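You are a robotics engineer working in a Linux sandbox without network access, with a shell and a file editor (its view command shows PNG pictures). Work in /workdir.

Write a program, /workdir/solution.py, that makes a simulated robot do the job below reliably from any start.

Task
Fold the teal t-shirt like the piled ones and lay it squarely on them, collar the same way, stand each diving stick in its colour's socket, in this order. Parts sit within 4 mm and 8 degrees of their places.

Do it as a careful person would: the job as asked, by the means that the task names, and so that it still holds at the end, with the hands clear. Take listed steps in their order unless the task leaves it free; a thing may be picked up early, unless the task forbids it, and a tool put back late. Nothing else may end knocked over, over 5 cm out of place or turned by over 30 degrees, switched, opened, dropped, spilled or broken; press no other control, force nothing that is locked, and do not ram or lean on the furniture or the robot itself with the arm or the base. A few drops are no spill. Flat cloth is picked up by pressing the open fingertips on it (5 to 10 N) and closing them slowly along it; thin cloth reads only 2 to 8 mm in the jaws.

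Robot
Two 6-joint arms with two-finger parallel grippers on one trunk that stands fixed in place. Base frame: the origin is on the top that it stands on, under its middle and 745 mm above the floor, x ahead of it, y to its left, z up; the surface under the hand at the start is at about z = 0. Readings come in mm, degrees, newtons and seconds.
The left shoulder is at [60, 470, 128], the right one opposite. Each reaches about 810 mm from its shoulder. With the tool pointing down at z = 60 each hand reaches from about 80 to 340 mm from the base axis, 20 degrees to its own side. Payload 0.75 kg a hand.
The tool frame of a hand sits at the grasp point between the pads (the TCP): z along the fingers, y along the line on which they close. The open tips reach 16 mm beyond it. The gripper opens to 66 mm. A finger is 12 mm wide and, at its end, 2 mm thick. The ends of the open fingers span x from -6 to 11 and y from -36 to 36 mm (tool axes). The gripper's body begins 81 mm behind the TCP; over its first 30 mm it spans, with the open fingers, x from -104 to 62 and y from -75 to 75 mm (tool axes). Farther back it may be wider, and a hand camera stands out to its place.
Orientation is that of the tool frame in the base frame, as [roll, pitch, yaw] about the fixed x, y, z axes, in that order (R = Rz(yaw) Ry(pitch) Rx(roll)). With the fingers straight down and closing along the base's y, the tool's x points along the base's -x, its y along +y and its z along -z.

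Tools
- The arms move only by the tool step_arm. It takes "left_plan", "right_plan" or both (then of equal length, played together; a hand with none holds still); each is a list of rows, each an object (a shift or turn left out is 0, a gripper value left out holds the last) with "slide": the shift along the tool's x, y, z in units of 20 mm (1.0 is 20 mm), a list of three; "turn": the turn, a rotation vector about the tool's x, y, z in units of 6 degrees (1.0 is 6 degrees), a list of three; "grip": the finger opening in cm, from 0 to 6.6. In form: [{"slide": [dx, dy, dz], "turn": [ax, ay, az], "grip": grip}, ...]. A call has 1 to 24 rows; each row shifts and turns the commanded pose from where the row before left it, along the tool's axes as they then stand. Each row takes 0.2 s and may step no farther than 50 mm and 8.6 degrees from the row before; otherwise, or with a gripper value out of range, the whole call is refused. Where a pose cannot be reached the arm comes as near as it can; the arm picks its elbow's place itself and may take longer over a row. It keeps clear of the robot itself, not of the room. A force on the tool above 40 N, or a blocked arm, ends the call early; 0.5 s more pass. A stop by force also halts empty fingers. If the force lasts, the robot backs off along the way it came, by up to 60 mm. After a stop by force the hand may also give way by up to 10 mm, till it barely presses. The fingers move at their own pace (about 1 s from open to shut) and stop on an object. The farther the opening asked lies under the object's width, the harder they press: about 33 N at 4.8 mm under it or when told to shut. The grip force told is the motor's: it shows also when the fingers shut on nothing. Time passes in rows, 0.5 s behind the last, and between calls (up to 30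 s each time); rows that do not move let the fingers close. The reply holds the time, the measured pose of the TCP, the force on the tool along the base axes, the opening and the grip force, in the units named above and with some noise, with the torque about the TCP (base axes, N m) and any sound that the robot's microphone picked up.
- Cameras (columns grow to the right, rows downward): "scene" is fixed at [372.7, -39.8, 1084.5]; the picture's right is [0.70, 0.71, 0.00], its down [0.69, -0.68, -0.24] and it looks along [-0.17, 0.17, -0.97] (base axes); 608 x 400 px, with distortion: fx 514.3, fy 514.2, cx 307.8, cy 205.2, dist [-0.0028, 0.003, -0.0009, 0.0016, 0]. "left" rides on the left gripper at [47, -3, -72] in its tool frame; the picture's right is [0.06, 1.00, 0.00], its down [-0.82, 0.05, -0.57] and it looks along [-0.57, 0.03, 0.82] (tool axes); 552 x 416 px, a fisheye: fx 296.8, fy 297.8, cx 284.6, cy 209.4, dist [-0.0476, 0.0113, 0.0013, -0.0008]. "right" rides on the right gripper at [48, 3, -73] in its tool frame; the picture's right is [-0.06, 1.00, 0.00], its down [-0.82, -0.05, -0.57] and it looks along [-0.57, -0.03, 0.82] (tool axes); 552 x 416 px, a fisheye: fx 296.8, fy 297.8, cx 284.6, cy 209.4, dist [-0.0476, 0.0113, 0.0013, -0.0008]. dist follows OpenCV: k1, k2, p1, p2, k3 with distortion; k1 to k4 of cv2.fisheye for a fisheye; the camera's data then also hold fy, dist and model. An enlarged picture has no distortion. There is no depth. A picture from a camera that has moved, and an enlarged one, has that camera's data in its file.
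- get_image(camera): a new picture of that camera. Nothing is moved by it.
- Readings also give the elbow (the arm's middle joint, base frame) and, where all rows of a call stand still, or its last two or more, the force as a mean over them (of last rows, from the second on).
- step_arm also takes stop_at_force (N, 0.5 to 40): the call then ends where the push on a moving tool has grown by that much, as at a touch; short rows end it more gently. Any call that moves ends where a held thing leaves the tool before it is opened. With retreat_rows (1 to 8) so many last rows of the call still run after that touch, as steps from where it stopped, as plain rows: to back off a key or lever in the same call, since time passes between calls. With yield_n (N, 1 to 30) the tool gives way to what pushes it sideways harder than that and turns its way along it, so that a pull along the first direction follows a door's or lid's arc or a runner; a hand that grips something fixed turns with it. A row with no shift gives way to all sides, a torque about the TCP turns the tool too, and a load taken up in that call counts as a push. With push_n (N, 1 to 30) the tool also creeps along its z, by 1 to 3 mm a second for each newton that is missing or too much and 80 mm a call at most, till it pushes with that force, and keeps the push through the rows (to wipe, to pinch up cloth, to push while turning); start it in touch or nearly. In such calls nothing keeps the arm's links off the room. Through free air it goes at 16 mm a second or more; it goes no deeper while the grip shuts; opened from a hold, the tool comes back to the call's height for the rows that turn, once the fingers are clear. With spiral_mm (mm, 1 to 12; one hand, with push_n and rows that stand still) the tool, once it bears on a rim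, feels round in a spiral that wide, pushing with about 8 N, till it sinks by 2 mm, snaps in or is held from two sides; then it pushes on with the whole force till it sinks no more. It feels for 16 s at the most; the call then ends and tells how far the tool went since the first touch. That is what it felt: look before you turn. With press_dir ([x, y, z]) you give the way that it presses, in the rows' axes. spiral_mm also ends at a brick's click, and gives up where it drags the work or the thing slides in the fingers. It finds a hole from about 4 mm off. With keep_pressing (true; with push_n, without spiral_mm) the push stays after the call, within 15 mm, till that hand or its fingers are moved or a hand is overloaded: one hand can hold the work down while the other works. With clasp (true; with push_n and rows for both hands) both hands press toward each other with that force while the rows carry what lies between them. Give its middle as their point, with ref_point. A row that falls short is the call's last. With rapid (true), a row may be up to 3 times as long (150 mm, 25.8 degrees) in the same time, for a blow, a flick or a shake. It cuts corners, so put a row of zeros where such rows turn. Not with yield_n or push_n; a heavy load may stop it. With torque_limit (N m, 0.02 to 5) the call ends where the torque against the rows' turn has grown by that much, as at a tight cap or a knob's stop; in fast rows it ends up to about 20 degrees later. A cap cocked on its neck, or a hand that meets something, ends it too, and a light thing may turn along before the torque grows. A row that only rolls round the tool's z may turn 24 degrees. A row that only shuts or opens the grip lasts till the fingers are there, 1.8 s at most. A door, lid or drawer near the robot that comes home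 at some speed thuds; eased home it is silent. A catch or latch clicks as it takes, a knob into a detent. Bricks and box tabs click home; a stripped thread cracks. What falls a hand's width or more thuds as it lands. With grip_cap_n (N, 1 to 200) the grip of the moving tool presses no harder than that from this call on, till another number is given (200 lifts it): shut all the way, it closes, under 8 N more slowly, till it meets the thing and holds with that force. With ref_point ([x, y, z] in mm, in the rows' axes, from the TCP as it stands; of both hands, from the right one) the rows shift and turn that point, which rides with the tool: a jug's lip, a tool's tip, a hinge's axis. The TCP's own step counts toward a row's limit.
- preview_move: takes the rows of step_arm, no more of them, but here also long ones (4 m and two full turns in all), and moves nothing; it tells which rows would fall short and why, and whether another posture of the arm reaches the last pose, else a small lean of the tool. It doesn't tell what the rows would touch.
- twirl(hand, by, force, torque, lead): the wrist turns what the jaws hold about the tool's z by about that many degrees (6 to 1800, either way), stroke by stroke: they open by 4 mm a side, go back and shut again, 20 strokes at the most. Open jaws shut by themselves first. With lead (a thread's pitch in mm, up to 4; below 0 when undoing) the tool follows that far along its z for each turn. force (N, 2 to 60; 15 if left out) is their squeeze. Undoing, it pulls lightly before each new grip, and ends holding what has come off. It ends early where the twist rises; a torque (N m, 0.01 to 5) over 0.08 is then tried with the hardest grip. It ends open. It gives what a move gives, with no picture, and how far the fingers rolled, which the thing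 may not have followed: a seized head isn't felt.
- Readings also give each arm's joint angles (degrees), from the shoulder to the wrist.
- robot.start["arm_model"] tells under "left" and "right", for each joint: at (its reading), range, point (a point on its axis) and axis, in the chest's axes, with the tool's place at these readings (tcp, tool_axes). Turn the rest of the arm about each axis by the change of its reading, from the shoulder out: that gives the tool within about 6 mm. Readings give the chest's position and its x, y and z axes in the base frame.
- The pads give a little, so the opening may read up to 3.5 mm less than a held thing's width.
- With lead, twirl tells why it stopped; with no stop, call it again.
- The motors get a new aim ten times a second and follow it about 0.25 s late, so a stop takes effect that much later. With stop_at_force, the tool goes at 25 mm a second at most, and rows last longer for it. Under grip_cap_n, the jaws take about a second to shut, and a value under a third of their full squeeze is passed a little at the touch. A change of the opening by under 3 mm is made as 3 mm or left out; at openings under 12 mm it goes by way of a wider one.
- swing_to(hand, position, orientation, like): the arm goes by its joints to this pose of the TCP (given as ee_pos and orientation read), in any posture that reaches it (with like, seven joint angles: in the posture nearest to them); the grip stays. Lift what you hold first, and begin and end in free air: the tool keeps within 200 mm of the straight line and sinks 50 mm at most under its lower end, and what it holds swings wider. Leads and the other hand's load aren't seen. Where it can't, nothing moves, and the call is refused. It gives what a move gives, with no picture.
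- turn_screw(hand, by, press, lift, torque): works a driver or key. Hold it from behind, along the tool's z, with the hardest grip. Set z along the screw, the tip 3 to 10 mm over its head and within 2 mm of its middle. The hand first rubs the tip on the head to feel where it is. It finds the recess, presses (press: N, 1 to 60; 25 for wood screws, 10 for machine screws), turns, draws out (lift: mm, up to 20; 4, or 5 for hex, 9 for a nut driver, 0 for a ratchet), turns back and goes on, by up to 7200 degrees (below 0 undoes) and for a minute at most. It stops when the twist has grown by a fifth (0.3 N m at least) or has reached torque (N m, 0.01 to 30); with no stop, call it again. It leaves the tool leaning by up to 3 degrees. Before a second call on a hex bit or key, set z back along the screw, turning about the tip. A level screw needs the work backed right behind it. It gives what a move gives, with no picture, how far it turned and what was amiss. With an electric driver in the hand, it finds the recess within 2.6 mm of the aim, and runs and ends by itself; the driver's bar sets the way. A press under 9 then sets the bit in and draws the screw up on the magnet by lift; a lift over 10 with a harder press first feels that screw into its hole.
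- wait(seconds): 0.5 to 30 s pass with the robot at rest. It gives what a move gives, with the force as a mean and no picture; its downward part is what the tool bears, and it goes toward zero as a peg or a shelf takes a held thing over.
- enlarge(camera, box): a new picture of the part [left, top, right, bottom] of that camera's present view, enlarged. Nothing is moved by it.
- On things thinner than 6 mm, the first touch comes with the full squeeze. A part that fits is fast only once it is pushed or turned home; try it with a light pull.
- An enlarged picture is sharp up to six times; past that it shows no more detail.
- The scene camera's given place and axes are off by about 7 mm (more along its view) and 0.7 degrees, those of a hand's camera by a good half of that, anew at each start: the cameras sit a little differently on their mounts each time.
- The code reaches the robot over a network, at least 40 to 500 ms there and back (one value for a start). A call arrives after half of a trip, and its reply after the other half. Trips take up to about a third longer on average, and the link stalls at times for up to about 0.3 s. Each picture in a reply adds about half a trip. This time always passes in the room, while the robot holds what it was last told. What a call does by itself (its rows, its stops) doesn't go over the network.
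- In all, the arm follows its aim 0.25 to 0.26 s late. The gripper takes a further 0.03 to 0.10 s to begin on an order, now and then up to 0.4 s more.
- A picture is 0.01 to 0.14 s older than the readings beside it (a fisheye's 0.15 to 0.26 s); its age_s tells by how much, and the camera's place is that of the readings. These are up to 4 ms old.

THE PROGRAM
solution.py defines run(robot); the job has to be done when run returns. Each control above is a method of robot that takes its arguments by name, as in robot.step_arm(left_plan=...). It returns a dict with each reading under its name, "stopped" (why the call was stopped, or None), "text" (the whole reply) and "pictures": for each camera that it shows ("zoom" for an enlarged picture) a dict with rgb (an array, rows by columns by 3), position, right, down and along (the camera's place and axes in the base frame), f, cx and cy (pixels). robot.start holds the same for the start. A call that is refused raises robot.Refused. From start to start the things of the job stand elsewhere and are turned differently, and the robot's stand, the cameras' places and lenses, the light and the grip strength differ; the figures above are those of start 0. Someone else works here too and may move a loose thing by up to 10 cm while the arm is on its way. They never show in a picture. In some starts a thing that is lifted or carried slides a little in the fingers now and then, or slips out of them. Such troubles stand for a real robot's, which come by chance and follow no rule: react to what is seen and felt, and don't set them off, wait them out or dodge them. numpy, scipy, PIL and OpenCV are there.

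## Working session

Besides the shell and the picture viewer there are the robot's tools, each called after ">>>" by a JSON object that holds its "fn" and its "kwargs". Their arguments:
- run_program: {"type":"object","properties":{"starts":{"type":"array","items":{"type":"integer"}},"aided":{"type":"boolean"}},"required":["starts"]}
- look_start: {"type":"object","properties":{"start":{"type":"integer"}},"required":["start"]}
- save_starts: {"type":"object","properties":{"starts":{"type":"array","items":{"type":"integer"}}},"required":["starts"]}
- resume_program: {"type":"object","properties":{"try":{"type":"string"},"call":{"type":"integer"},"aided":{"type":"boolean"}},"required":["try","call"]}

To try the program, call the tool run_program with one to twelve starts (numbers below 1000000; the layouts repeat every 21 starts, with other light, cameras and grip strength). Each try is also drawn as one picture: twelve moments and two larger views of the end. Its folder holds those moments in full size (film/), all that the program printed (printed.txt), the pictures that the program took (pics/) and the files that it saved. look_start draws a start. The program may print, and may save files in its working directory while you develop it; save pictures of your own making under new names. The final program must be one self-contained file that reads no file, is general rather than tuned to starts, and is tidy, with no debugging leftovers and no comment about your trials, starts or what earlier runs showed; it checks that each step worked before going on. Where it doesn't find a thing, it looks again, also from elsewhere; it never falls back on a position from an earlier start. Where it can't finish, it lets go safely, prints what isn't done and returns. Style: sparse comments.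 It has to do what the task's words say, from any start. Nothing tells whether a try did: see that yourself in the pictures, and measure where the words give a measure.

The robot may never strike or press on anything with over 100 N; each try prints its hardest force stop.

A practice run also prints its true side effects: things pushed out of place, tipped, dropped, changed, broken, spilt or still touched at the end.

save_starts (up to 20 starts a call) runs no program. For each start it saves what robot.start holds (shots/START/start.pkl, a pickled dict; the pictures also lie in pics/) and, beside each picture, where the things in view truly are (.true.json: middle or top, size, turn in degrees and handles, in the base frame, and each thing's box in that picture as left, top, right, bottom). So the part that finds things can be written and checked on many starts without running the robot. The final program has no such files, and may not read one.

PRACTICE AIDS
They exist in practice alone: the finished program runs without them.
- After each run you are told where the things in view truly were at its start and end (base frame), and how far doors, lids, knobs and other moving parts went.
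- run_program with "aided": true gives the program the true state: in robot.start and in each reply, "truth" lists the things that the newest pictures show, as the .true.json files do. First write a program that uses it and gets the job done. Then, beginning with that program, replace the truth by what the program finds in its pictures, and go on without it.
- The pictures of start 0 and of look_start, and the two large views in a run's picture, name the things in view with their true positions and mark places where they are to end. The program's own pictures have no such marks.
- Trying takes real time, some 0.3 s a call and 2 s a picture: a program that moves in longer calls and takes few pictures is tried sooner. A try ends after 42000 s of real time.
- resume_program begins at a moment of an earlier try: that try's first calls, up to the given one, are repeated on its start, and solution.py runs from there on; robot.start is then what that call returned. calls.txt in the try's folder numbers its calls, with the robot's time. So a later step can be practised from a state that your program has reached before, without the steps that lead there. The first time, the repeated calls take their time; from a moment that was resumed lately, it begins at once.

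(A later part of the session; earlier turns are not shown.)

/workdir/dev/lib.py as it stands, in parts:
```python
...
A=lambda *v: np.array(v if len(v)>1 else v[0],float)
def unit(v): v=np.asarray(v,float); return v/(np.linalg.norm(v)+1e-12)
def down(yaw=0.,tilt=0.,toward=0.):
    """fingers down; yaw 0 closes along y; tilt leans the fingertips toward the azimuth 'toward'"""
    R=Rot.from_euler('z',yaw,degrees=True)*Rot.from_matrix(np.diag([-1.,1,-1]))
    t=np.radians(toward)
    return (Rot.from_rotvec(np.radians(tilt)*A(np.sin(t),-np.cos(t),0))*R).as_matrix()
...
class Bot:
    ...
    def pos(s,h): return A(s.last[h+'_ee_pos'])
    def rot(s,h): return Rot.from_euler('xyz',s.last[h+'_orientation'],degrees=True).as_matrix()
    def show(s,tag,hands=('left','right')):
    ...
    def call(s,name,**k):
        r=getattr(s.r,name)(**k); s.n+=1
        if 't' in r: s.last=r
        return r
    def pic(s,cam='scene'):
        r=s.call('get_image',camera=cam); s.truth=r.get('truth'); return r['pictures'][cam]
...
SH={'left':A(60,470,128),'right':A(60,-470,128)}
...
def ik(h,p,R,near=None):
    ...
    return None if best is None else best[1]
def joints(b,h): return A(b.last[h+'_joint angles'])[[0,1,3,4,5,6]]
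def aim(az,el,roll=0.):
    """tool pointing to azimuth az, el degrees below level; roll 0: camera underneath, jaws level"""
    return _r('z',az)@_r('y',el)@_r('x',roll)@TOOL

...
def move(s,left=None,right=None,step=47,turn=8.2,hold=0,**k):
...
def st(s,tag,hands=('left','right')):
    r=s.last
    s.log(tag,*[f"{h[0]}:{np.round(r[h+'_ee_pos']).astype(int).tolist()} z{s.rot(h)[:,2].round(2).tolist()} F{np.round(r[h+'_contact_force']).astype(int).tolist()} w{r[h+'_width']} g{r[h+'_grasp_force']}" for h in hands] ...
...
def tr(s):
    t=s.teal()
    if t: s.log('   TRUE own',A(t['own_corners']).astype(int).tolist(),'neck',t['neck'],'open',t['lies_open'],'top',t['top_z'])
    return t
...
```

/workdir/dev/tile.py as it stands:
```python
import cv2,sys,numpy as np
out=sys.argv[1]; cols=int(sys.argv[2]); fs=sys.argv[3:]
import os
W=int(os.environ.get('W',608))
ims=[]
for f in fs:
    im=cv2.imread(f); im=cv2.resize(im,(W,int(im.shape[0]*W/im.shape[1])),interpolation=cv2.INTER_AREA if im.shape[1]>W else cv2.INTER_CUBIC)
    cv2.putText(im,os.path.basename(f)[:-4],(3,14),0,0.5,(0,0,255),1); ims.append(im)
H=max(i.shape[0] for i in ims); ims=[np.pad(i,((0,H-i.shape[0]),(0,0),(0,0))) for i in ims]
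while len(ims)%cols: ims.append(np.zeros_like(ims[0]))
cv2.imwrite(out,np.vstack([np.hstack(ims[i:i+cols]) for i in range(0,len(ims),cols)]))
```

>>> {"fn": "run_program", "kwargs": {"starts": [11,8,13,0,20,5,15,4,7], "aided": true}}

```text
start 11: the program crashed; ended at 15 s after 4 calls; force stops 0; side effects: swim tee is still touched; picture: runs/007_start11/film.png
truly, at the start (base frame, mm): teal t-shirt middle [376.0, -153.0, 26.0], its own corners (two of the hem, then the upper outer ends) [[357.0, -155.0, 1.0], [414.0, -190.0, 1.0], [450.0, -212.0, 5.0], [284.0, -119.0, 1.0]], the middle of its top edge [430.0, -255.0, 1.0], 24% lying open; red diving stick middle [459.0, 369.0, 8.0], turned -33.0 degrees; yellow diving stick middle [517.0, 159.0, 8.0], turned 133.0 degrees; green diving stick middle [427.0, 201.0, 8.0], turned -17.0 degrees; blue diving stick middle [507.0, 351.0, 8.0], turned -2.0 degrees; pink diving stick middle [419.0, 377.0, 8.0], turned 27.0 degrees; purple diving stick middle [470.0, 210.0, 8.0], turned 162.0 degrees; folded white t-shirt middle [240.0, 145.0, 31.0], turned 123.0 degrees; folded orange t-shirt middle [238.0, 156.0, 10.0], turned 121.0 degrees; diving stick stand middle [295.0, 385.0, 18.0], turned -180.0 degrees
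truly, at the end (base frame, mm): teal t-shirt middle [376.0, -152.0, 25.0], its own corners (two of the hem, then the upper outer ends) [[357.0, -155.0, 1.0], [414.0, -190.0, 1.0], [450.0, -212.0, 6.0], [286.0, -119.0, 1.0]], the middle of its top edge [429.0, -254.0, 1.0], 23% lying open; red diving stick middle [459.0, 369.0, 8.0], turned -33.0 degrees; yellow diving stick middle [517.0, 159.0, 8.0], turned 133.0 degrees; green diving stick middle [427.0, 201.0, 8.0], turned -17.0 degrees; blue diving stick middle [507.0, 351.0, 8.0], turned -2.0 degrees; pink diving stick middle [419.0, 377.0, 8.0], turned 27.0 degrees; purple diving stick middle [470.0, 210.0, 8.0], turned 162.0 degrees; folded white t-shirt middle [240.0, 145.0, 31.0], turned 123.0 degrees; folded orange t-shirt middle [238.0, 156.0, 10.0], turned 121.0 degrees; diving stick stand middle [295.0, 385.0, 18.0], turned -180.0 degrees
Traceback (most recent call last):
  File "solution.py", line 28, in run
    b.move(right=[(A(g[0],g[1],200),R),(A(380,-200,480),aim(40,20)),(H,aim(50,0))],hold=6); b.st('hang')
    ~~~~~~^^^^^^^^^^^^^^^^^^^^^^^^^^^^^^^^^^^^^^^^^^^^^^^^^^^^^^^^^^^^^^^^^^^^^^^^^^^^^^^^
  File "/workdir/dev/lib.py", line 143, in move
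    d,q[h]=route(h,q[h],cur[h],b); D[h]=[cur[h]]+d; G[h]=w[2]; cur[h]=b
           ~~~~~^^^^^^^^^^^^^^^^^
  File "/workdir/dev/lib.py", line 134, in route
    if e is None: raise ValueError(f'{h} cannot reach {b[0]} {b[1][:,2]}')
                  ^^^^^^^^^^^^^^^^^^^^^^^^^^^^^^^^^^^^^^^^^^^^^^^^^^^^^^^^
ValueError: right cannot reach [360. -90. 700.] [0.64278761 0.76604444 0.        ]

start 8: the program crashed; ended at 10 s after 4 calls; force stops 0; side effects: swim tee is still touched; picture: runs/007_start8/film.png
truly, at the start (base frame, mm): teal t-shirt middle [312.0, -221.0, 26.0], its own corners (two of the hem, then the upper outer ends) [[293.0, -224.0, 1.0], [351.0, -258.0, 1.0], [387.0, -279.0, 5.0], [219.0, -189.0, 1.0]], the middle of its top edge [367.0, -322.0, 1.0], 24% lying open; red diving stick middle [469.0, 363.0, 8.0], turned -28.0 degrees; yellow diving stick middle [523.0, 161.0, 8.0], turned 132.0 degrees; green diving stick middle [418.0, 158.0, 8.0], turned 1.0 degrees; blue diving stick middle [511.0, 359.0, 8.0], turned 6.0 degrees; pink diving stick middle [400.0, 353.0, 8.0], turned 49.0 degrees; purple diving stick middle [472.0, 223.0, 8.0], turned 164.0 degrees; diving stick stand middle [295.0, 385.0, 18.0], turned -180.0 degrees; folded white t-shirt middle [237.0, 120.0, 31.0], turned 93.0 degrees; folded orange t-shirt middle [236.0, 127.0, 10.0], turned 91.0 degrees
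truly, at the end (base frame, mm): teal t-shirt middle [310.0, -219.0, 24.0], its own corners (two of the hem, then the upper outer ends) [[293.0, -224.0, 1.0], [350.0, -258.0, 1.0], [386.0, -280.0, 6.0], [230.0, -177.0, 1.0]], the middle of its top edge [358.0, -320.0, 1.0], 23% lying open; red diving stick middle [469.0, 363.0, 8.0], turned -28.0 degrees; yellow diving stick middle [523.0, 161.0, 8.0], turned 132.0 degrees; green diving stick middle [418.0, 158.0, 8.0], turned 1.0 degrees; blue diving stick middle [511.0, 359.0, 8.0], turned 6.0 degrees; pink diving stick middle [400.0, 353.0, 8.0], turned 49.0 degrees; purple diving stick middle [472.0, 223.0, 8.0], turned 164.0 degrees; folded white t-shirt middle [237.0, 120.0, 31.0], turned 93.0 degrees; folded orange t-shirt middle [236.0, 127.0, 10.0], turned 91.0 degrees; diving stick stand middle [295.0, 385.0, 18.0], turned -180.0 degrees
Traceback (most recent call last):
  File "solution.py", line 28, in run
    b.move(right=[(A(g[0],g[1],200),R),(A(380,-200,480),aim(40,20)),(H,aim(50,0))],hold=6); b.st('hang')
    ~~~~~~^^^^^^^^^^^^^^^^^^^^^^^^^^^^^^^^^^^^^^^^^^^^^^^^^^^^^^^^^^^^^^^^^^^^^^^^^^^^^^^^
  File "/workdir/dev/lib.py", line 143, in move
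    d,q[h]=route(h,q[h],cur[h],b); D[h]=[cur[h]]+d; G[h]=w[2]; cur[h]=b
           ~~~~~^^^^^^^^^^^^^^^^^
  File "/workdir/dev/lib.py", line 134, in route
    if e is None: raise ValueError(f'{h} cannot reach {b[0]} {b[1][:,2]}')
                  ^^^^^^^^^^^^^^^^^^^^^^^^^^^^^^^^^^^^^^^^^^^^^^^^^^^^^^^^
ValueError: right cannot reach [360. -90. 700.] [0.64278761 0.76604444 0.        ]

start 13: the program ran to its end; ended at 37 s after 19 calls; force stops 0; side effects: swim tee is still touched; picture: runs/007_start13/film.png
truly, at the start (base frame, mm): teal t-shirt middle [355.0, -227.0, 26.0], its own corners (two of the hem, then the upper outer ends) [[337.0, -235.0, 1.0], [402.0, -253.0, 1.0], [442.0, -263.0, 5.0], [256.0, -221.0, 1.0]], the middle of its top edge [435.0, -310.0, 1.0], 24% lying open; red diving stick middle [374.0, 196.0, 8.0], turned -30.0 degrees; yellow diving stick middle [514.0, 112.0, 8.0], turned 129.0 degrees; green diving stick middle [421.0, 124.0, 8.0], turned -19.0 degrees; blue diving stick middle [510.0, 274.0, 8.0], turned 10.0 degrees; pink diving stick middle [436.0, 312.0, 8.0], turned 35.0 degrees; purple diving stick middle [470.0, 160.0, 8.0], turned 162.0 degrees; diving stick stand middle [295.0, 335.0, 18.0], turned -180.0 degrees; folded white t-shirt middle [191.0, 134.0, 31.0], turned 81.0 degrees; folded orange t-shirt middle [194.0, 147.0, 10.0], turned 79.0 degrees
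truly, at the end (base frame, mm): teal t-shirt middle [374.0, -61.0, 421.0], its own corners (two of the hem, then the upper outer ends) [[417.0, 81.0, 287.0], [348.0, -73.0, 172.0], [334.0, -115.0, 387.0], [368.0, 101.0, 545.0]], the middle of its top edge [389.0, -198.0, 554.0], 14% lying open; red diving stick middle [374.0, 196.0, 8.0], turned -30.0 degrees; yellow diving stick middle [514.0, 112.0, 8.0], turned 129.0 degrees; blue diving stick middle [510.0, 274.0, 8.0], turned 10.0 degrees; pink diving stick middle [436.0, 312.0, 8.0], turned 35.0 degrees; purple diving stick middle [470.0, 160.0, 8.0], turned 162.0 degrees

start 0: the program crashed; ended at 31 s after 13 calls; force stops 0; side effects: swim tee is still touched; picture: runs/007_start0/film.png
truly, at the start (base frame, mm): teal t-shirt middle [369.0, -128.0, 26.0], its own corners (two of the hem, then the upper outer ends) [[351.0, -121.0, 1.0], [385.0, -179.0, 1.0], [407.0, -215.0, 5.0], [302.0, -55.0, 1.0]], the middle of its top edge [370.0, -243.0, 1.0], 24% lying open; red diving stick middle [469.0, 410.0, 8.0], turned -30.0 degrees; yellow diving stick middle [521.0, 219.0, 8.0], turned 127.0 degrees; green diving stick middle [369.0, 235.0, 8.0], turned -38.0 degrees; blue diving stick middle [520.0, 443.0, 8.0], turned 0.0 degrees; pink diving stick middle [411.0, 403.0, 8.0], turned 88.0 degrees; purple diving stick middle [445.0, 158.0, 8.0], turned 153.0 degrees; folded white t-shirt middle [172.0, 189.0, 31.0], turned 79.0 degrees; diving stick stand middle [295.0, 435.0, 18.0], turned -180.0 degrees; folded orange t-shirt middle [175.0, 201.0, 10.0], turned 76.0 degrees
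truly, at the end (base frame, mm): teal t-shirt middle [442.0, -74.0, 93.0], its own corners (two of the hem, then the upper outer ends) [[380.0, -92.0, 163.0], [368.0, -66.0, 183.0], [548.0, -14.0, 7.0], [442.0, -108.0, 1.0]], the middle of its top edge [429.0, -12.0, 7.0], 16% lying open; red diving stick middle [469.0, 410.0, 8.0], turned -30.0 degrees; yellow diving stick middle [521.0, 219.0, 8.0], turned 127.0 degrees; green diving stick middle [369.0, 235.0, 8.0], turned -38.0 degrees; blue diving stick middle [520.0, 443.0, 8.0], turned 0.0 degrees; pink diving stick middle [411.0, 403.0, 8.0], turned 88.0 degrees; purple diving stick middle [445.0, 158.0, 8.0], turned 153.0 degrees; folded white t-shirt middle [172.0, 189.0, 31.0], turned 79.0 degrees; folded orange t-shirt middle [175.0, 201.0, 10.0], turned 76.0 degrees
Traceback (most recent call last):
  File "solution.py", line 39, in run
    b.move(right=(A(330,-330,330),aim(70,33)),left=(A(360,60,720),aim(-55,0)),hold=6); b.st('hang2')
    ~~~~~~^^^^^^^^^^^^^^^^^^^^^^^^^^^^^^^^^^^^^^^^^^^^^^^^^^^^^^^^^^^^^^^^^^^^^^^^^^^
  File "/workdir/dev/lib.py", line 143, in move
    d,q[h]=route(h,q[h],cur[h],b); D[h]=[cur[h]]+d; G[h]=w[2]; cur[h]=b
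           ~~~~~^^^^^^^^^^^^^^^^^
  File "/workdir/dev/lib.py", line 134, in route
    if e is None: raise ValueError(f'{h} cannot reach {b[0]} {b[1][:,2]}')
                  ^^^^^^^^^^^^^^^^^^^^^^^^^^^^^^^^^^^^^^^^^^^^^^^^^^^^^^^^
ValueError: left cannot reach [360.  60. 720.] [ 0.57357644 -0.81915204  0.        ]

start 20: the program crashed; ended at 33 s after 13 calls; force stops 0; side effects: swim tee is still touched; picture: runs/007_start20/film.png
truly, at the start (base frame, mm): teal t-shirt middle [271.0, -137.0, 26.0], its own corners (two of the hem, then the upper outer ends) [[252.0, -133.0, 1.0], [294.0, -185.0, 1.0], [320.0, -218.0, 5.0], [195.0, -73.0, 1.0]], the middle of its top edge [287.0, -251.0, 1.0], 24% lying open; red diving stick middle [411.0, 460.0, 8.0], turned -29.0 degrees; yellow diving stick middle [467.0, 304.0, 8.0], turned 138.0 degrees; green diving stick middle [357.0, 251.0, 8.0], turned -5.0 degrees; blue diving stick middle [479.0, 491.0, 8.0], turned 9.0 degrees; pink diving stick middle [365.0, 435.0, 8.0], turned 37.0 degrees; purple diving stick middle [421.0, 290.0, 8.0], turned 169.0 degrees; folded white t-shirt middle [188.0, 233.0, 31.0], turned 97.0 degrees; diving stick stand middle [245.0, 485.0, 18.0], turned -180.0 degrees; folded orange t-shirt middle [186.0, 238.0, 10.0], turned 94.0 degrees
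truly, at the end (base frame, mm): teal t-shirt middle [369.0, -94.0, 225.0], its own corners (two of the hem, then the upper outer ends) [[399.0, -123.0, 192.0], [386.0, -99.0, 224.0], [359.0, -42.0, 257.0], [432.0, -48.0, 213.0]], the middle of its top edge [372.0, -61.0, 252.0], 15% lying open; red diving stick middle [411.0, 460.0, 8.0], turned -29.0 degrees; yellow diving stick middle [467.0, 304.0, 8.0], turned 138.0 degrees; green diving stick middle [357.0, 251.0, 8.0], turned -5.0 degrees; blue diving stick middle [479.0, 491.0, 8.0], turned 9.0 degrees; pink diving stick middle [365.0, 435.0, 8.0], turned 37.0 degrees; purple diving stick middle [421.0, 290.0, 8.0], turned 169.0 degrees; folded white t-shirt middle [188.0, 233.0, 31.0], turned 97.0 degrees
Traceback (most recent call last):
  File "solution.py", line 39, in run
    b.move(right=(A(330,-330,330),aim(70,33)),left=(A(360,60,720),aim(-55,0)),hold=6); b.st('hang2')
    ~~~~~~^^^^^^^^^^^^^^^^^^^^^^^^^^^^^^^^^^^^^^^^^^^^^^^^^^^^^^^^^^^^^^^^^^^^^^^^^^^
  File "/workdir/dev/lib.py", line 143, in move
    d,q[h]=route(h,q[h],cur[h],b); D[h]=[cur[h]]+d; G[h]=w[2]; cur[h]=b
           ~~~~~^^^^^^^^^^^^^^^^^
  File "/workdir/dev/lib.py", line 134, in route
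    if e is None: raise ValueError(f'{h} cannot reach {b[0]} {b[1][:,2]}')
                  ^^^^^^^^^^^^^^^^^^^^^^^^^^^^^^^^^^^^^^^^^^^^^^^^^^^^^^^^
ValueError: left cannot reach [360.  60. 720.] [ 0.57357644 -0.81915204  0.        ]

start 5: the program ran to its end; ended at 32 s after 13 calls; force stops 0; side effects: none; picture: runs/007_start5/film.png
truly, at the start (base frame, mm): teal t-shirt middle [271.0, -158.0, 26.0], its own corners (two of the hem, then the upper outer ends) [[252.0, -157.0, 1.0], [302.0, -201.0, 1.0], [335.0, -229.0, 5.0], [185.0, -109.0, 1.0]], the middle of its top edge [308.0, -267.0, 1.0], 24% lying open; red diving stick middle [460.0, 346.0, 8.0], turned -33.0 degrees; yellow diving stick middle [510.0, 197.0, 8.0], turned 117.0 degrees; green diving stick middle [400.0, 123.0, 8.0], turned 3.0 degrees; blue diving stick middle [518.0, 356.0, 8.0], turned 1.0 degrees; pink diving stick middle [411.0, 352.0, 8.0], turned 26.0 degrees; purple diving stick middle [470.0, 210.0, 8.0], turned 162.0 degrees; folded white t-shirt middle [214.0, 91.0, 31.0], turned 113.0 degrees; folded orange t-shirt middle [212.0, 100.0, 10.0], turned 111.0 degrees; diving stick stand middle [295.0, 385.0, 18.0], turned -180.0 degrees
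truly, at the end (base frame, mm): teal t-shirt middle [370.0, -324.0, 13.0], its own corners (two of the hem, then the upper outer ends) [[387.0, -555.0, 11.0], [398.0, -482.0, 11.0], [402.0, -252.0, 1.0], [480.0, -358.0, 11.0]], the middle of its top edge [400.0, -132.0, 9.0], 43% lying open; red diving stick middle [460.0, 346.0, 8.0], turned -33.0 degrees; yellow diving stick middle [510.0, 197.0, 8.0], turned 117.0 degrees; green diving stick middle [400.0, 123.0, 8.0], turned 3.0 degrees; blue diving stick middle [518.0, 356.0, 8.0], turned 1.0 degrees; pink diving stick middle [411.0, 352.0, 8.0], turned 26.0 degrees; purple diving stick middle [470.0, 210.0, 8.0], turned 162.0 degrees; diving stick stand middle [295.0, 385.0, 18.0], turned -180.0 degrees

start 15: the program ran to its end; ended at 28 s after 13 calls; force stops 0; side effects: none; picture: runs/007_start15/film.png
truly, at the start (base frame, mm): teal t-shirt middle [348.0, -292.0, 26.0], its own corners (two of the hem, then the upper outer ends) [[329.0, -293.0, 1.0], [381.0, -334.0, 1.0], [414.0, -360.0, 5.0], [260.0, -248.0, 1.0]], the middle of its top edge [389.0, -400.0, 1.0], 24% lying open; red diving stick middle [457.0, 303.0, 8.0], turned -29.0 degrees; yellow diving stick middle [512.0, 154.0, 8.0], turned 131.0 degrees; green diving stick middle [424.0, 141.0, 8.0], turned -19.0 degrees; blue diving stick middle [514.0, 327.0, 8.0], turned 19.0 degrees; pink diving stick middle [406.0, 320.0, 8.0], turned 33.0 degrees; purple diving stick middle [473.0, 137.0, 8.0], turned 170.0 degrees; folded white t-shirt middle [258.0, 126.0, 31.0], turned 96.0 degrees; folded orange t-shirt middle [256.0, 131.0, 10.0], turned 94.0 degrees; diving stick stand middle [295.0, 335.0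, 18.0], turned -180.0 degrees
truly, at the end (base frame, mm): teal t-shirt middle [370.0, -337.0, 12.0], its own corners (two of the hem, then the upper outer ends) [[404.0, -567.0, 9.0], [367.0, -519.0, 2.0], [392.0, -287.0, 1.0], [489.0, -365.0, 1.0]], the middle of its top edge [393.0, -142.0, 9.0], 45% lying open; red diving stick middle [457.0, 303.0, 8.0], turned -29.0 degrees; yellow diving stick middle [512.0, 154.0, 8.0], turned 131.0 degrees; green diving stick middle [424.0, 141.0, 8.0], turned -19.0 degrees; blue diving stick middle [514.0, 327.0, 8.0], turned 19.0 degrees; pink diving stick middle [406.0, 320.0, 8.0], turned 33.0 degrees; purple diving stick middle [473.0, 137.0, 8.0], turned 170.0 degrees; diving stick stand middle [295.0, 335.0, 18.0], turned -180.0 degrees; folded white t-shirt middle [258.0, 126.0, 31.0], turned 96.0 degrees; folded orange t-shirt middle [256.0, 131.0, 10.0], turned 94.0 degrees

start 4: the program ran to its end; ended at 29 s after 13 calls; force stops 0; side effects: none; picture: runs/007_start4/film.png
truly, at the start (base frame, mm): teal t-shirt middle [342.0, -219.0, 26.0], its own corners (two of the hem, then the upper outer ends) [[323.0, -220.0, 1.0], [377.0, -260.0, 1.0], [411.0, -284.0, 5.0], [253.0, -177.0, 1.0]], the middle of its top edge [387.0, -325.0, 1.0], 24% lying open; red diving stick middle [456.0, 319.0, 8.0], turned -34.0 degrees; yellow diving stick middle [521.0, 144.0, 8.0], turned 132.0 degrees; green diving stick middle [407.0, 153.0, 8.0], turned -3.0 degrees; blue diving stick middle [511.0, 347.0, 8.0], turned -5.0 degrees; pink diving stick middle [403.0, 304.0, 8.0], turned 53.0 degrees; purple diving stick middle [466.0, 106.0, 8.0], turned 159.0 degrees; folded white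 t-shirt middle [203.0, 113.0, 31.0], turned 93.0 degrees; diving stick stand middle [295.0, 335.0, 18.0], turned -180.0 degrees; folded orange t-shirt middle [202.0, 120.0, 10.0], turned 91.0 degrees
truly, at the end (base frame, mm): teal t-shirt middle [422.0, -295.0, 18.0], its own corners (two of the hem, then the upper outer ends) [[308.0, -342.0, 2.0], [492.0, -424.0, 2.0], [504.0, -482.0, 13.0], [399.0, -140.0, 16.0]], the middle of its top edge [365.0, -302.0, 20.0], 30% lying open; red diving stick middle [456.0, 319.0, 8.0], turned -34.0 degrees; yellow diving stick middle [521.0, 144.0, 8.0], turned 132.0 degrees; green diving stick middle [407.0, 153.0, 8.0], turned -3.0 degrees; blue diving stick middle [511.0, 347.0, 8.0], turned -5.0 degrees; pink diving stick middle [403.0, 304.0, 8.0], turned 53.0 degrees; purple diving stick middle [466.0, 106.0, 8.0], turned 159.0 degrees; diving stick stand middle [295.0, 335.0, 18.0], turned -180.0 degrees

start 7: the program ran to its end; ended at 32 s after 13 calls; force stops 0; side effects: none; picture: runs/007_start7/film.png
truly, at the start (base frame, mm): teal t-shirt middle [315.0, -267.0, 26.0], its own corners (two of the hem, then the upper outer ends) [[296.0, -268.0, 1.0], [348.0, -309.0, 1.0], [382.0, -335.0, 5.0], [226.0, -223.0, 1.0]], the middle of its top edge [357.0, -374.0, 1.0], 24% lying open; red diving stick middle [456.0, 309.0, 8.0], turned -29.0 degrees; yellow diving stick middle [520.0, 110.0, 8.0], turned 113.0 degrees; green diving stick middle [419.0, 51.0, 8.0], turned -14.0 degrees; blue diving stick middle [504.0, 354.0, 8.0], turned 15.0 degrees; pink diving stick middle [403.0, 356.0, 8.0], turned 21.0 degrees; purple diving stick middle [466.0, 115.0, 8.0], turned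 165.0 degrees; folded white t-shirt middle [243.0, 78.0, 31.0], turned 86.0 degrees; diving stick stand middle [295.0, 335.0, 18.0], turned -180.0 degrees; folded orange t-shirt middle [245.0, 91.0, 10.0], turned 83.0 degrees
truly, at the end (base frame, mm): teal t-shirt middle [425.0, -326.0, 14.0], its own corners (two of the hem, then the upper outer ends) [[366.0, -289.0, 2.0], [504.0, -492.0, 2.0], [478.0, -540.0, 8.0], [407.0, -138.0, 15.0]], the middle of its top edge [362.0, -339.0, 23.0], 34% lying open; red diving stick middle [456.0, 309.0, 8.0], turned -29.0 degrees; yellow diving stick middle [520.0, 110.0, 8.0], turned 113.0 degrees; green diving stick middle [419.0, 51.0, 8.0], turned -14.0 degrees; blue diving stick middle [504.0, 354.0, 8.0], turned 15.0 degrees; pink diving stick middle [403.0, 356.0, 8.0], turned 21.0 degrees; purple diving stick middle [466.0, 115.0, 8.0], turned 165.0 degrees; diving stick stand middle [295.0, 335.0, 18.0], turned -180.0 degrees
```

```bash
cd /workdir; cat runs/007_start13/log.txt; for s in 11 8 0 20 5 4; do echo == $s; grep -v TRUE runs/007_start$s/log.txt | head -3;  tail -1 runs/007_start$s/log.txt | cut -c1-30; done; grep shut runs/007_start{0,20}/log.txt | cut -c1-200
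python3 dev/tile.py dev/t.png 3 $(for s in 5 15 4 7; do ls runs/007_start$s/pics/*scene.png | tail -1; done) $(ls runs/007_start13/pics/*.png | tail -n 9| grep -v 'xx' | sed -n '1p;3p;7p;8p;9p')
```

```text
[2 t=4.9 r=16] near r:[454, -300, 46] z[0.01, 0.01, -1.0] F[1, 0, 4] w60.0 g0.0 
[3 t=6.9 r=61] press r:[454, -300, 27] z[0.01, 0.01, -1.0] F[1, 0, 4] w60.0 g0.0 
[4 t=14.9 r=275] shut r:[456, -301, 18] z[0.02, 0.01, -1.0] F[0, 0, 11] w3.5 g11.4 
[6 t=22.1 r=425] hang l:[329, 301, 329] z[0.0, -0.84, -0.54] F[-3, -1, -1] w66.0 g0.0 r:[360, -84, 609] z[0.64, 0.77, -0.02] F[-6, -7, -10] w3.4 g10.5 
[7 t=22.1 r=433]    TRUE own [[401, -106, 153], [364, -55, 181], [371, -7, 404], [430, -28, 341]] neck [384.0, -66.0, 593.0] open 0.11 top 618.0
[9 t=24.6 r=480]    TRUE own [[407, -112, 154], [369, -60, 181], [373, -9, 403], [432, -30, 342]] neck [384.0, -66.0, 593.0] open 0.11 top 618.0
[11 t=26.8 r=516]    TRUE own [[405, -124, 155], [370, -67, 181], [379, -15, 402], [436, -41, 342]] neck [385.0, -67.0, 593.0] open 0.11 top 619.0
[12 t=29.1 r=547] leftshut l:[436, -36, 359] z[0.26, -0.96, -0.08] F[-8, 9, 0] w2.2 g33.1 r:[360, -84, 610] z[0.64, 0.77, -0.02] F[-3, -5, -6] w3.4 g10.2 
[13 t=31.9 r=594] spread l:[380, 80, 551] z[0.62, -0.76, -0.19] F[0, -1, -8] w2.2 g33.3 r:[378, -199, 558] z[0.84, 0.51, -0.18] F[8, 10, 10] w3.5 g11.0 
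[14 t=31.9 r=601]    TRUE own [[433, 61, 276], [392, -89, 149], [347, -114, 370], [376, 75, 546]] neck [396.0, -180.0, 553.0] open 0.13 top 577.0
[15 t=34.4 r=634] spread l:[371, 94, 554] z[0.61, -0.77, -0.19] F[9, -20, 12] w2.2 g33.2 r:[376, -218, 557] z[0.83, 0.52, -0.18] F[5, 16, 11] w3.4 g33.0 
[16 t=35.9 r=657] spread l:[372, 105, 550] z[0.6, -0.78, -0.19] F[12, -32, 14] w2.2 g32.9 r:[372, -227, 557] z[0.83, 0.53, -0.18] F[6, 26, 14] w4.1 g33.2 
[17 t=35.9 r=663]    TRUE own [[419, 76, 287], [348, -74, 171], [334, -115, 387], [368, 101, 544]] neck [389.0, -197.0, 554.0] open 0.14 top 572.0
== 11
[2 t=4.8 r=21] near r:[274, -113, 47] z[0.01, 0.02, -1.0] F[1, 1, 5] w60.1 g0.2 
[3 t=6.9 r=100] press r:[275, -112, 29] z[0.01, 0.02, -1.0] F[1, 2, 6] w60.1 g0.0 
[4 t=14.8 r=334] shut r:[275, -111, 17] z[0.02, 0.03, -1.0] F[-1, -3, 10] w4.0 g8.5 
[4 t=14.8 r=334] shut r:[275, 
== 8
[2 t=4.6 r=22] near r:[212, -178, 43] z[0.01, 0.01, -1.0] F[1, 1, 5] w60.1 g0.0 
[3 t=6.5 r=95] press r:[212, -178, 28] z[0.01, 0.02, -1.0] F[0, 2, 5] w60.1 g0.1 
[4 t=10.1 r=221] shut r:[213, -177, 19] z[0.01, 0.02, -1.0] F[0, 0, 11] w4.3 g32.9 
[4 t=10.1 r=221] shut r:[213, 
== 0
[2 t=4.6 r=15] near r:[392, -246, 46] z[0.02, 0.02, -1.0] F[2, 1, 5] w59.9 g0.1 
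[3 t=6.5 r=59] press r:[392, -246, 30] z[0.02, 0.02, -1.0] F[2, 1, 6] w59.9 g0.1 
[4 t=14.8 r=325] shut r:[395, -245, 17] z[0.03, 0.02, -1.0] F[0, 0, 10] w4.7 g10.3 
[12 t=29.7 r=609] leftshut l:[
== 20
[2 t=4.4 r=30] near r:[308, -250, 40] z[0.01, -0.0, -1.0] F[2, 0, 5] w60.0 g0.0 
[3 t=6.2 r=97] press r:[308, -250, 24] z[0.01, -0.0, -1.0] F[1, 0, 5] w60.0 g0.0 
[4 t=14.2 r=348] shut r:[308, -248, 17] z[0.01, 0.01, -1.0] F[0, 0, 11] w4.8 g7.3 
[12 t=31.1 r=664] leftshut l:[
== 5
[2 t=3.6 r=20] near r:[328, -266, 44] z[0.01, 0.01, -1.0] F[1, 0, 5] w60.1 g0.0 
[3 t=5.3 r=95] press r:[328, -265, 29] z[0.01, 0.01, -1.0] F[2, 1, 5] w60.1 g0.1 
[4 t=13.1 r=345] shut r:[329, -263, 18] z[0.02, 0.02, -1.0] F[0, 1, 10] w4.0 g12.1 
[13 t=32.1 r=662]    TRUE own 
== 4
[2 t=3.1 r=18] near r:[243, -173, 45] z[0.01, 0.02, -1.0] F[0, 2, 4] w60.1 g0.1 
[3 t=4.9 r=95] press r:[243, -173, 31] z[0.01, 0.02, -1.0] F[2, 0, 4] w60.1 g0.0 
[4 t=8.6 r=217] shut r:[245, -170, 20] z[0.02, 0.03, -1.0] F[0, 1, 10] w4.7 g32.3 
[13 t=28.3 r=634]    TRUE own 
runs/007_start0/log.txt:[4 t=14.8 r=325] shut r:[395, -245, 17] z[0.03, 0.02, -1.0] F[0, 0, 10] w4.7 g10.3 
runs/007_start0/log.txt:[12 t=29.7 r=609] leftshut l:[399, -105, 180] z[0.26, -0.96, -0.08] F[-7, 8, 3] w1.1 g33.2 r:[364, -86, 609] z[0.65, 0.76, -0.03] F[-3, -6, -9] w4.1 g8.8 
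runs/007_start20/log.txt:[4 t=14.2 r=348] shut r:[308, -248, 17] z[0.01, 0.01, -1.0] F[0, 0, 11] w4.8 g7.3 
runs/007_start20/log.txt:[12 t=31.1 r=664] leftshut l:[398, -112, 206] z[0.27, -0.96, -0.08] F[-4, 6, 1] w3.5 g8.5 r:[364, -85, 611] z[0.64, 0.76, -0.02] F[-3, -6, -7] w4.0 g5.1 
```

View /workdir/dev/t.png

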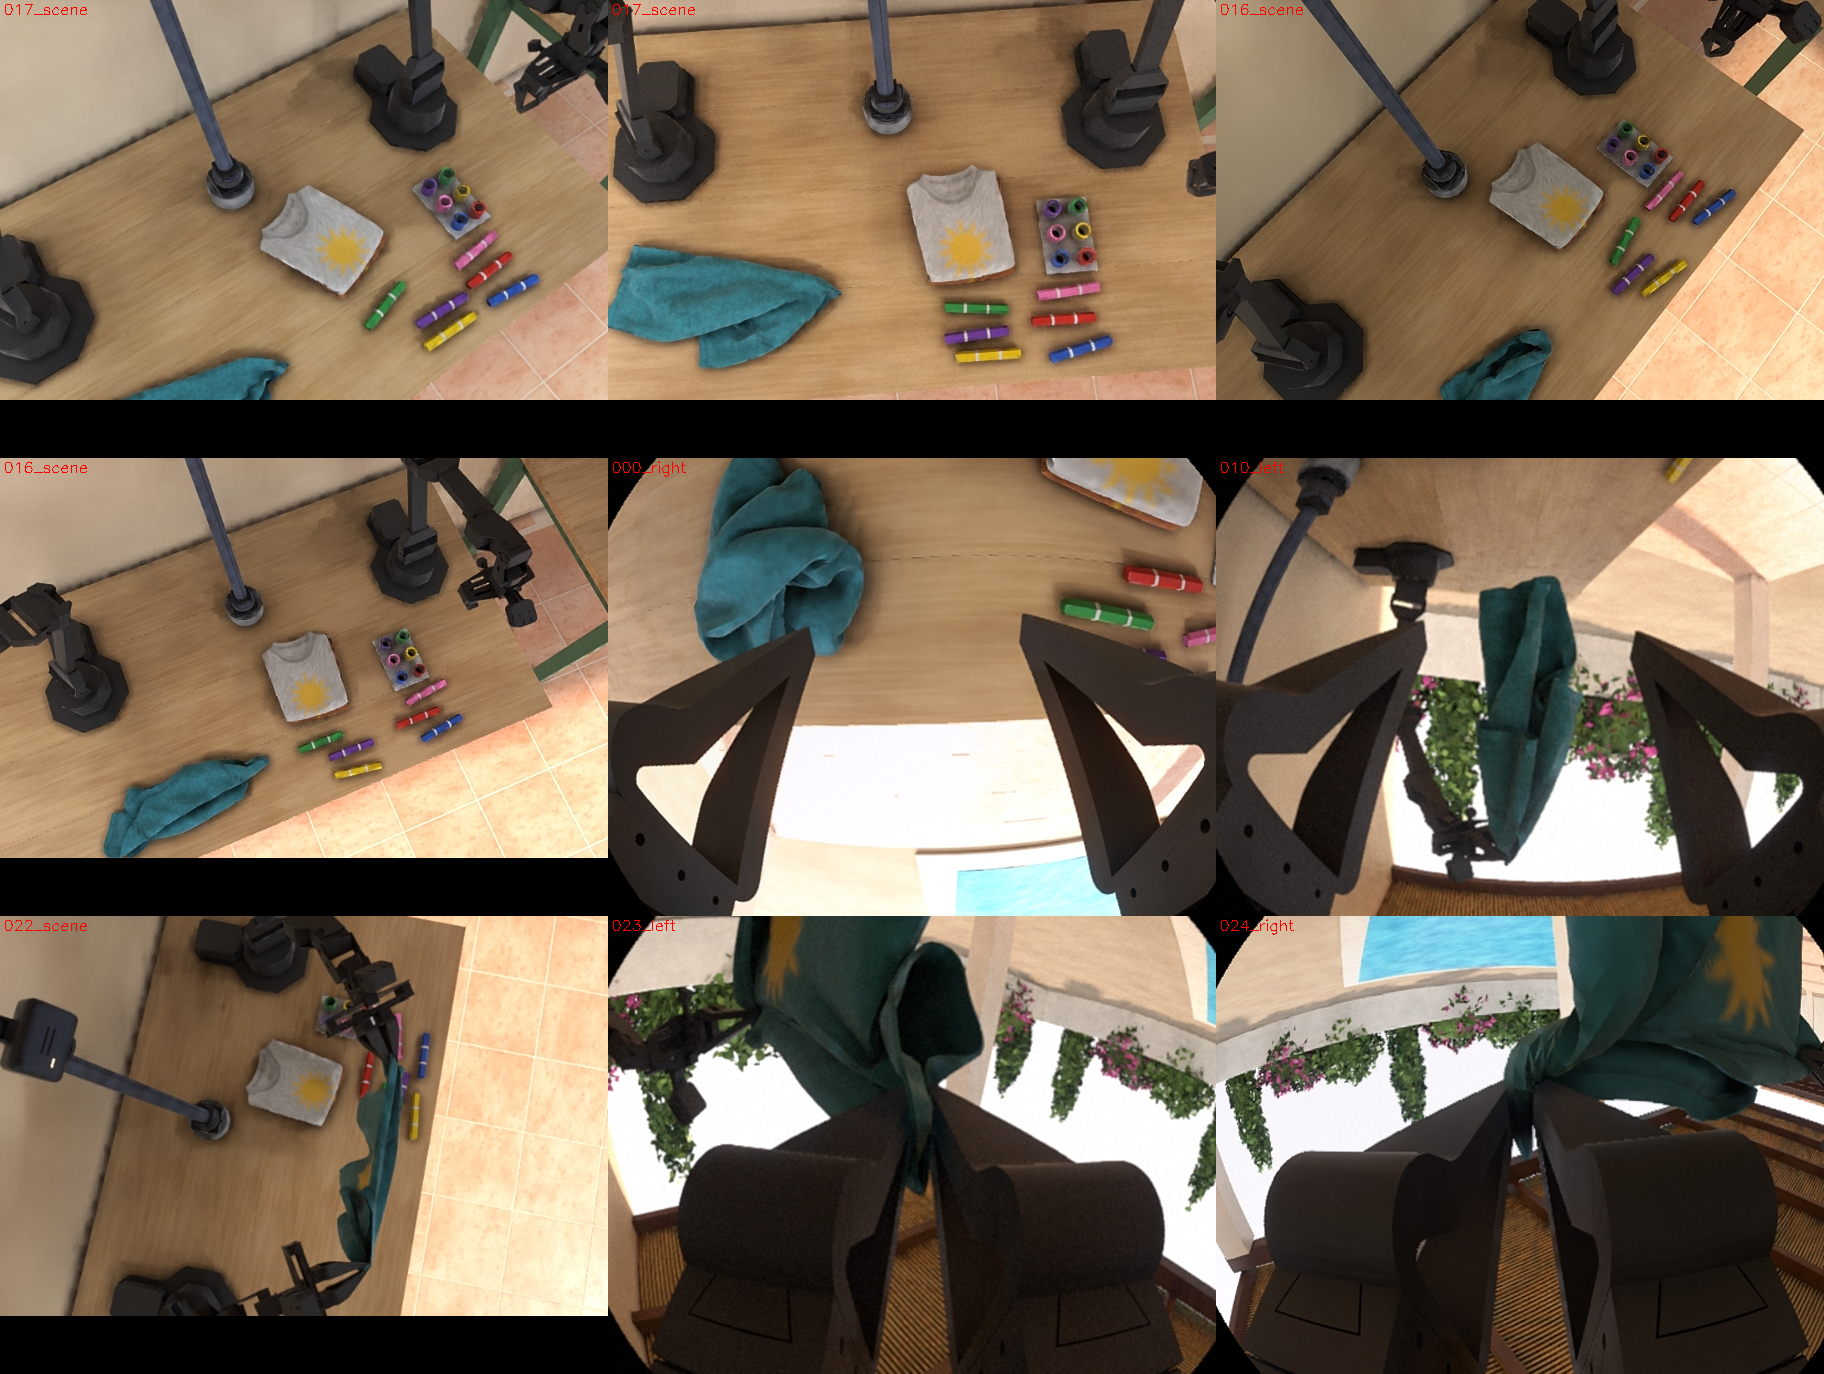

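```bash
cd /workdir; python3 dev/tile.py dev/t.png 3 $(for s in 5 15 4; do ls runs/007_start$s/pics/*right.png | tail -1; done) $(for s in 0 20 ; do ls runs/007_start$s/pics/*left.png | tail -3 | head -1; done) $(ls runs/007_start13/pics/*left.png | tail -3 | head -1)
```

```text
(no output)
```

View /workdir/dev/t.png

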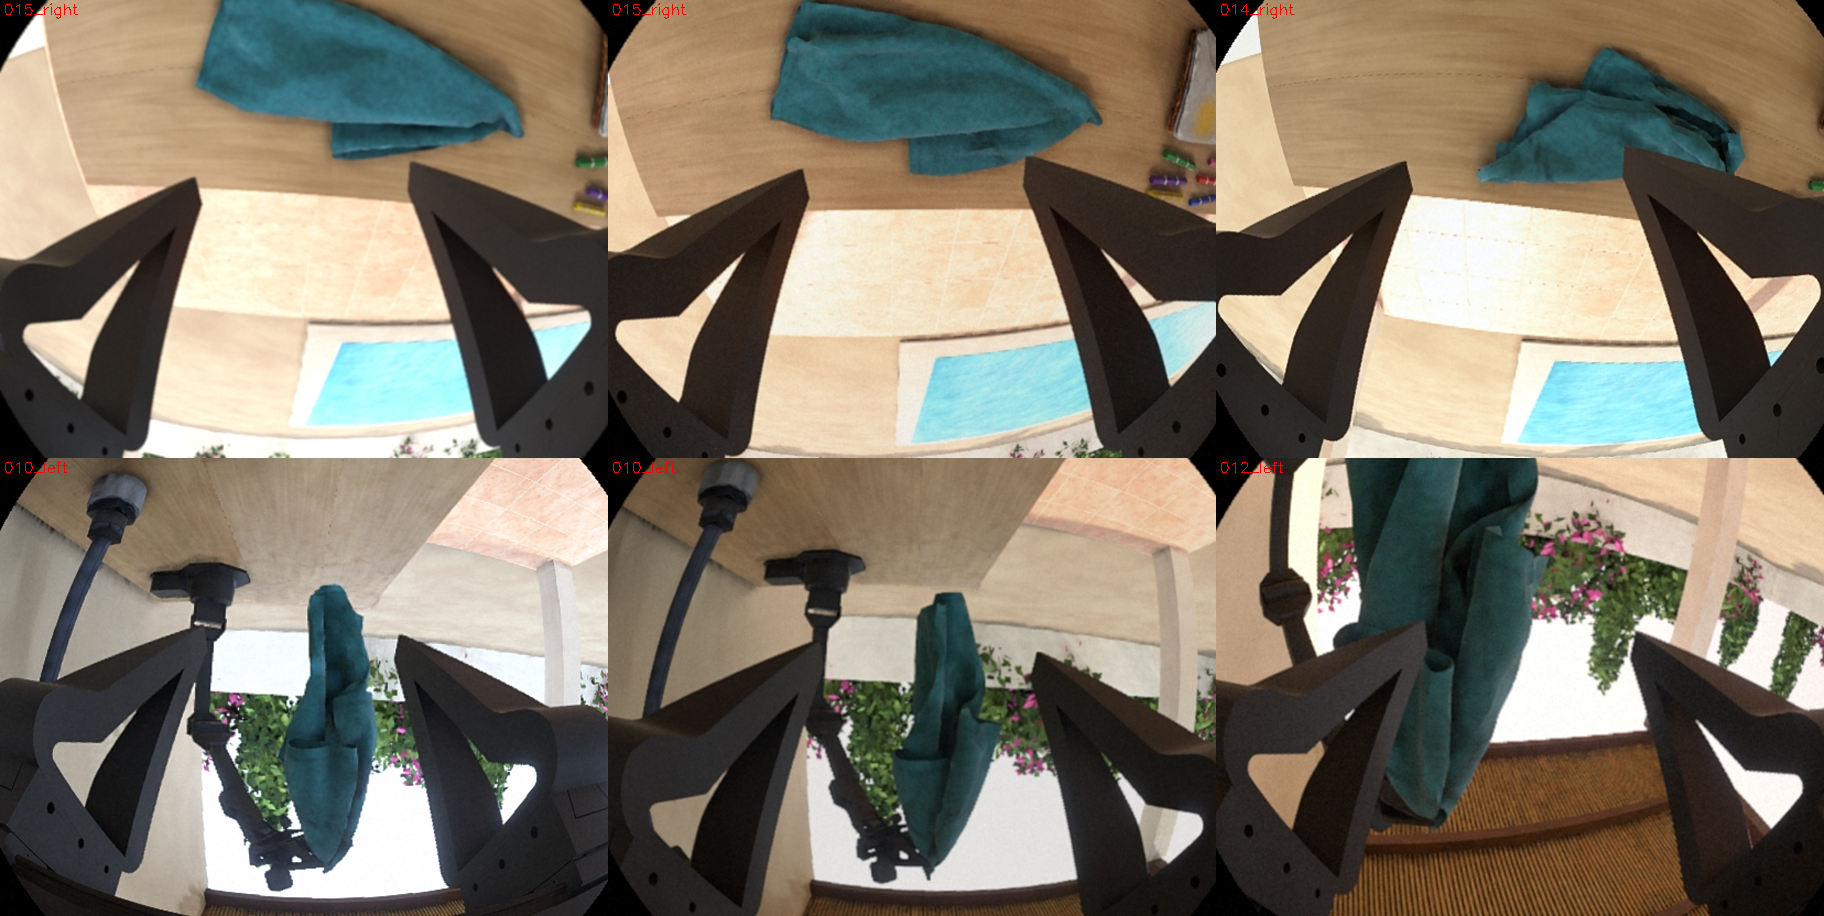

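```bash
cd /workdir
cat > dev/fake.py <<'E'
import sys,os,pickle,runpy,json; sys.path.insert(0,'/workdir/dev')
from lib import *
class Fake:
    class Refused(Exception): pass
    def __init__(s,k,truths):
        s.start=pickle.load(open(f'/workdir/shots/{k%21}/start.pkl','rb')); s.c=dict(s.start); s.truths=truths
        s.start['truth']=list({t['name']:t for c in('scene','left','right') for t in json.load(open(f'/workdir/shots/{k%21}/pics/000_{c}.true.json'))['things']}.values())
    def step_arm(s,**k):
        c=s.c=dict(s.c); c['stopped']=None
        for h in('left','right'):
            rows=k.get(h+'_plan')
            if not rows: continue
            assert len(rows)<=24
            p=A(c[h+'_ee_pos']); R=Rot.from_euler('xyz',c[h+'_orientation'],degrees=True).as_matrix(); q=A(c[h+'_joint angles'])[[0,1,3,4,5,6]]
            m=3 if k.get('rapid') else 1
            for r in rows:
                d=A(r.get('slide',[0,0,0]))*20; w=A(r.get('turn',[0,0,0]))*6
                assert np.linalg.norm(d)<=50*m and np.linalg.norm(w)<=8.6*m,(d,w)
                p=p+R@d; R=R@Rot.from_rotvec(w,degrees=True).as_matrix(); e=ik(h,p,R,q)
                if e is None: print('  no ik',h,p.round())
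                else:
                    if np.abs(e-q).max()>40: print('  jump',h,q.round(),e.round())
                    q=e
                if 'grip' in r: c[h+'_width']=max(3,r['grip']*10)
            c[h+'_ee_pos']=p.tolist(); c[h+'_orientation']=Rot.from_matrix(R).as_euler('xyz',degrees=True).tolist(); c[h+'_joint angles']=np.insert(q,2,0).tolist(); n=len(rows)
        c['t']=round(c['t']+.7+.2*n,1); return c
    def wait(s,seconds): return s.c
    def get_image(s,camera): return {'pictures':s.start['pictures'],'truth':s.truths(s) if s.truths else s.start['truth']}
    def enlarge(s,camera,box): return {'pictures':{'zoom':s.start['pictures'][camera]},'truth':s.start['truth']}
def hang(s):
    h=max(('left','right'),key=lambda h:s.c[h+'_ee_pos'][2]); p=A(s.c[h+'_ee_pos'])
    return [{'name':'teal t-shirt','own_corners':[(p+[30,0,-z]).tolist() for z in((455,430,210,270) if h=='right' else (250,480,480,0))],'neck':p.tolist(),'lies_open':0,'top_z':0}]
if __name__=='__main__':
    import warnings; warnings.simplefilter('ignore')
    for k in map(int,sys.argv[1:]):
        d=f'/tmp/fake_start{k}'; os.makedirs(d,exist_ok=True); os.chdir(d)
        f=Fake(k,hang)
        try: runpy.run_path('/workdir/solution.py')['run'](f); print(k,'ok',f.c['t'])
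        except Exception as e:
            import traceback; print(k,'FAIL',[(x.lineno) for x in traceback.extract_tb(e.__traceback__)],repr(e))
E
cat >> dev/lib.py <<'E'
STILL={'slide':[0,0,0.001]}
def pinch(b,tg,op=50,z=22,push=6,n=5):
    """tg: hand -> (xy,R)"""
    b.move(**{h:[(A(g[0],g[1],z+70),R,op),(A(g[0],g[1],z),R)] for h,(g,R) in tg.items()}); b.st('near',tg)
    rows=[STILL]*n+[dict(STILL,grip=op/10*f) for f in (.8,.6,.4,.2,0,0,0,0)]
    b.call('step_arm',**{h+'_plan':rows for h in tg},push_n=push,press_dir=(b.rot(list(tg)[-1]).T@[0,0,-1]).tolist()); b.st('shut',tg)
def shut(b,h,mm=0,n=5): b.call('step_arm',**{h+'_plan':[dict(STILL,grip=mm/10)]*n})
def toward(h,p):
    d=A(p)-SH[h]; return np.degrees(np.arctan2(d[1],d[0]))
def high(h,p,el=0,roll=0):
    for e in range(el,-60,-5):
        R=aim(toward(h,p),e,roll)
        if ik(h,p,R) is not None and ik(h,A(p)+[0,0,15],R) is not None: return (A(p),R)
    raise ValueError(f'high {h} {p}')
E
cat > solution.py <<'E'
import sys,os; sys.path.insert(0,'/workdir/dev')
from lib import *
def airgrab(b,h,i,el=5):
    t=b.tr(); P=A(t['own_corners'][i])+[0,0,12]; R=aim(toward(h,P)+(-15 if h=='left' else 10),el if P[2]>170 else 20)
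    b.move(**{h:(P-R[:,2]*110,R,66)}); b.pic(h); t=b.tr(); P=A(t['own_corners'][i])+[0,0,12]
    b.move(**{h:(P+R[:,2]*3,R)},step=35); b.pic(h); shut(b,h); b.st('airshut')
def two(b,pts,span,yc,els,**k):
    b.move(left=[(A(x,yc+span/2,z),aim(-55,e)) for (x,z),e in zip(pts,els)],right=[(A(x,yc-span/2,z),aim(25,e)) for (x,z),e in zip(pts,els)],**k)
def survey(b):
    b.move(left=[(b.pos('left')+[0,30,120],None,66),(A(300,480,300),down())],right=[(b.pos('right')+[0,-30,120],None,66),(A(330,-420,380),aim(30,85))]); b.pic('right')
    b.move(right=(A(250,-720,300),aim(-50,70))); b.pic(); b.tr()
def run(robot):
    b=Bot(robot); k=int(os.getcwd().split('start')[-1])
    V={11:1,8:1,0:2,20:2,13:3,17:3,15:4}[k]
    t={t['name']:t for t in robot.start['truth']}['teal t-shirt']; c=A(t['centre']); n=unit((A(t['neck'])-c)*[1,1,0]); m=A(-n[1],n[0],0)
    oc=A(t['own_corners'])
    if V==4: d=unit((oc[3]-c)*[1,1,0]); g=oc[3]+d*30
    else: g=A(t['neck'])+m*18+n*5; d=n
    R=down((np.degrees(np.arctan2(d[1],d[0]))+90)%180-90)
    b.move(left=(A(330,300,330),aim(-90,33)),right=(A(g[0],g[1],130),R))
    pinch(b,{'right':(g,R)},55)
    b.move(right=[(A(g[0],g[1],200),R),(A(380,-200,480),aim(40,20)),high('right',(360,-90,660 if V==4 else 610))],hold=5); b.st('hang')
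    b.pic('left')
    if V==4:
        airgrab(b,'left',2)
    else:
        airgrab(b,'left',0 if V==2 else 3)
    if V in (1,2):
        b.move(left=high('left',(360,30,520))) if V==1 else b.move(left=high('left',(360,60,420)))
        shut(b,'right',66,3)
        b.move(right=(A(300,-330,330),aim(70,33)),left=high('left',(360,60,670)),hold=6); b.st('hang2')
        b.pic('right'); airgrab(b,'right',1 if V==2 else 2)
    span={1:440,2:270,3:280,4:440}[V]; yc=-190 if V!=3 else -130
    if k==0: yc=-120
    if k==20: yc=-100
    two(b,[(420,500)],span,yc,[20],hold=3); b.st('spread'); b.pic(); b.tr()
    if V==1: two(b,[(470,400),(470,320),(260,130),(420,35)],span,yc,[20,25,50,55],step=30)
    if V==4: two(b,[(250,400),(250,320),(450,130),(290,35)],span,yc,[20,25,50,55],step=30)
    if V==2: two(b,[(520,450),(520,400),(130,40)],span,yc,[10,20,60],step=30)
    if V==3: two(b,[(130,450),(130,400),(480,40)],span,yc,[10,20,55],step=30)
    b.st('laid'); b.pic(); b.tr()
    b.call('step_arm',left_plan=[dict(STILL,grip=4)]*3,right_plan=[dict(STILL,grip=4)]*3)
    survey(b)
E
python3 dev/fake.py 11 8 0 20 13 17 15
```

```text
11 ok 48.5
8 ok 48.5
0 ok 51.8
20 ok 50.6
13 ok 36.8
17 ok 37.0
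15 FAIL [38, 38, 8, 143, 134] ValueError('right cannot reach [ 250. -410.  400.] [ 0.85165074  0.39713126 -0.34202014]')
```

```bash
cd /workdir; sed -i 's/if V==4: two(b,\[(250,400),(250,320),(450,130),(290,35)\],span,yc,\[20,25,50,55\]/if V==4: two(b,[(270,400),(270,320),(460,130),(300,35)],span,yc,[40,45,50,55]/' solution.py; python3 dev/fake.py 15
```

```text
15 ok 36.6
```

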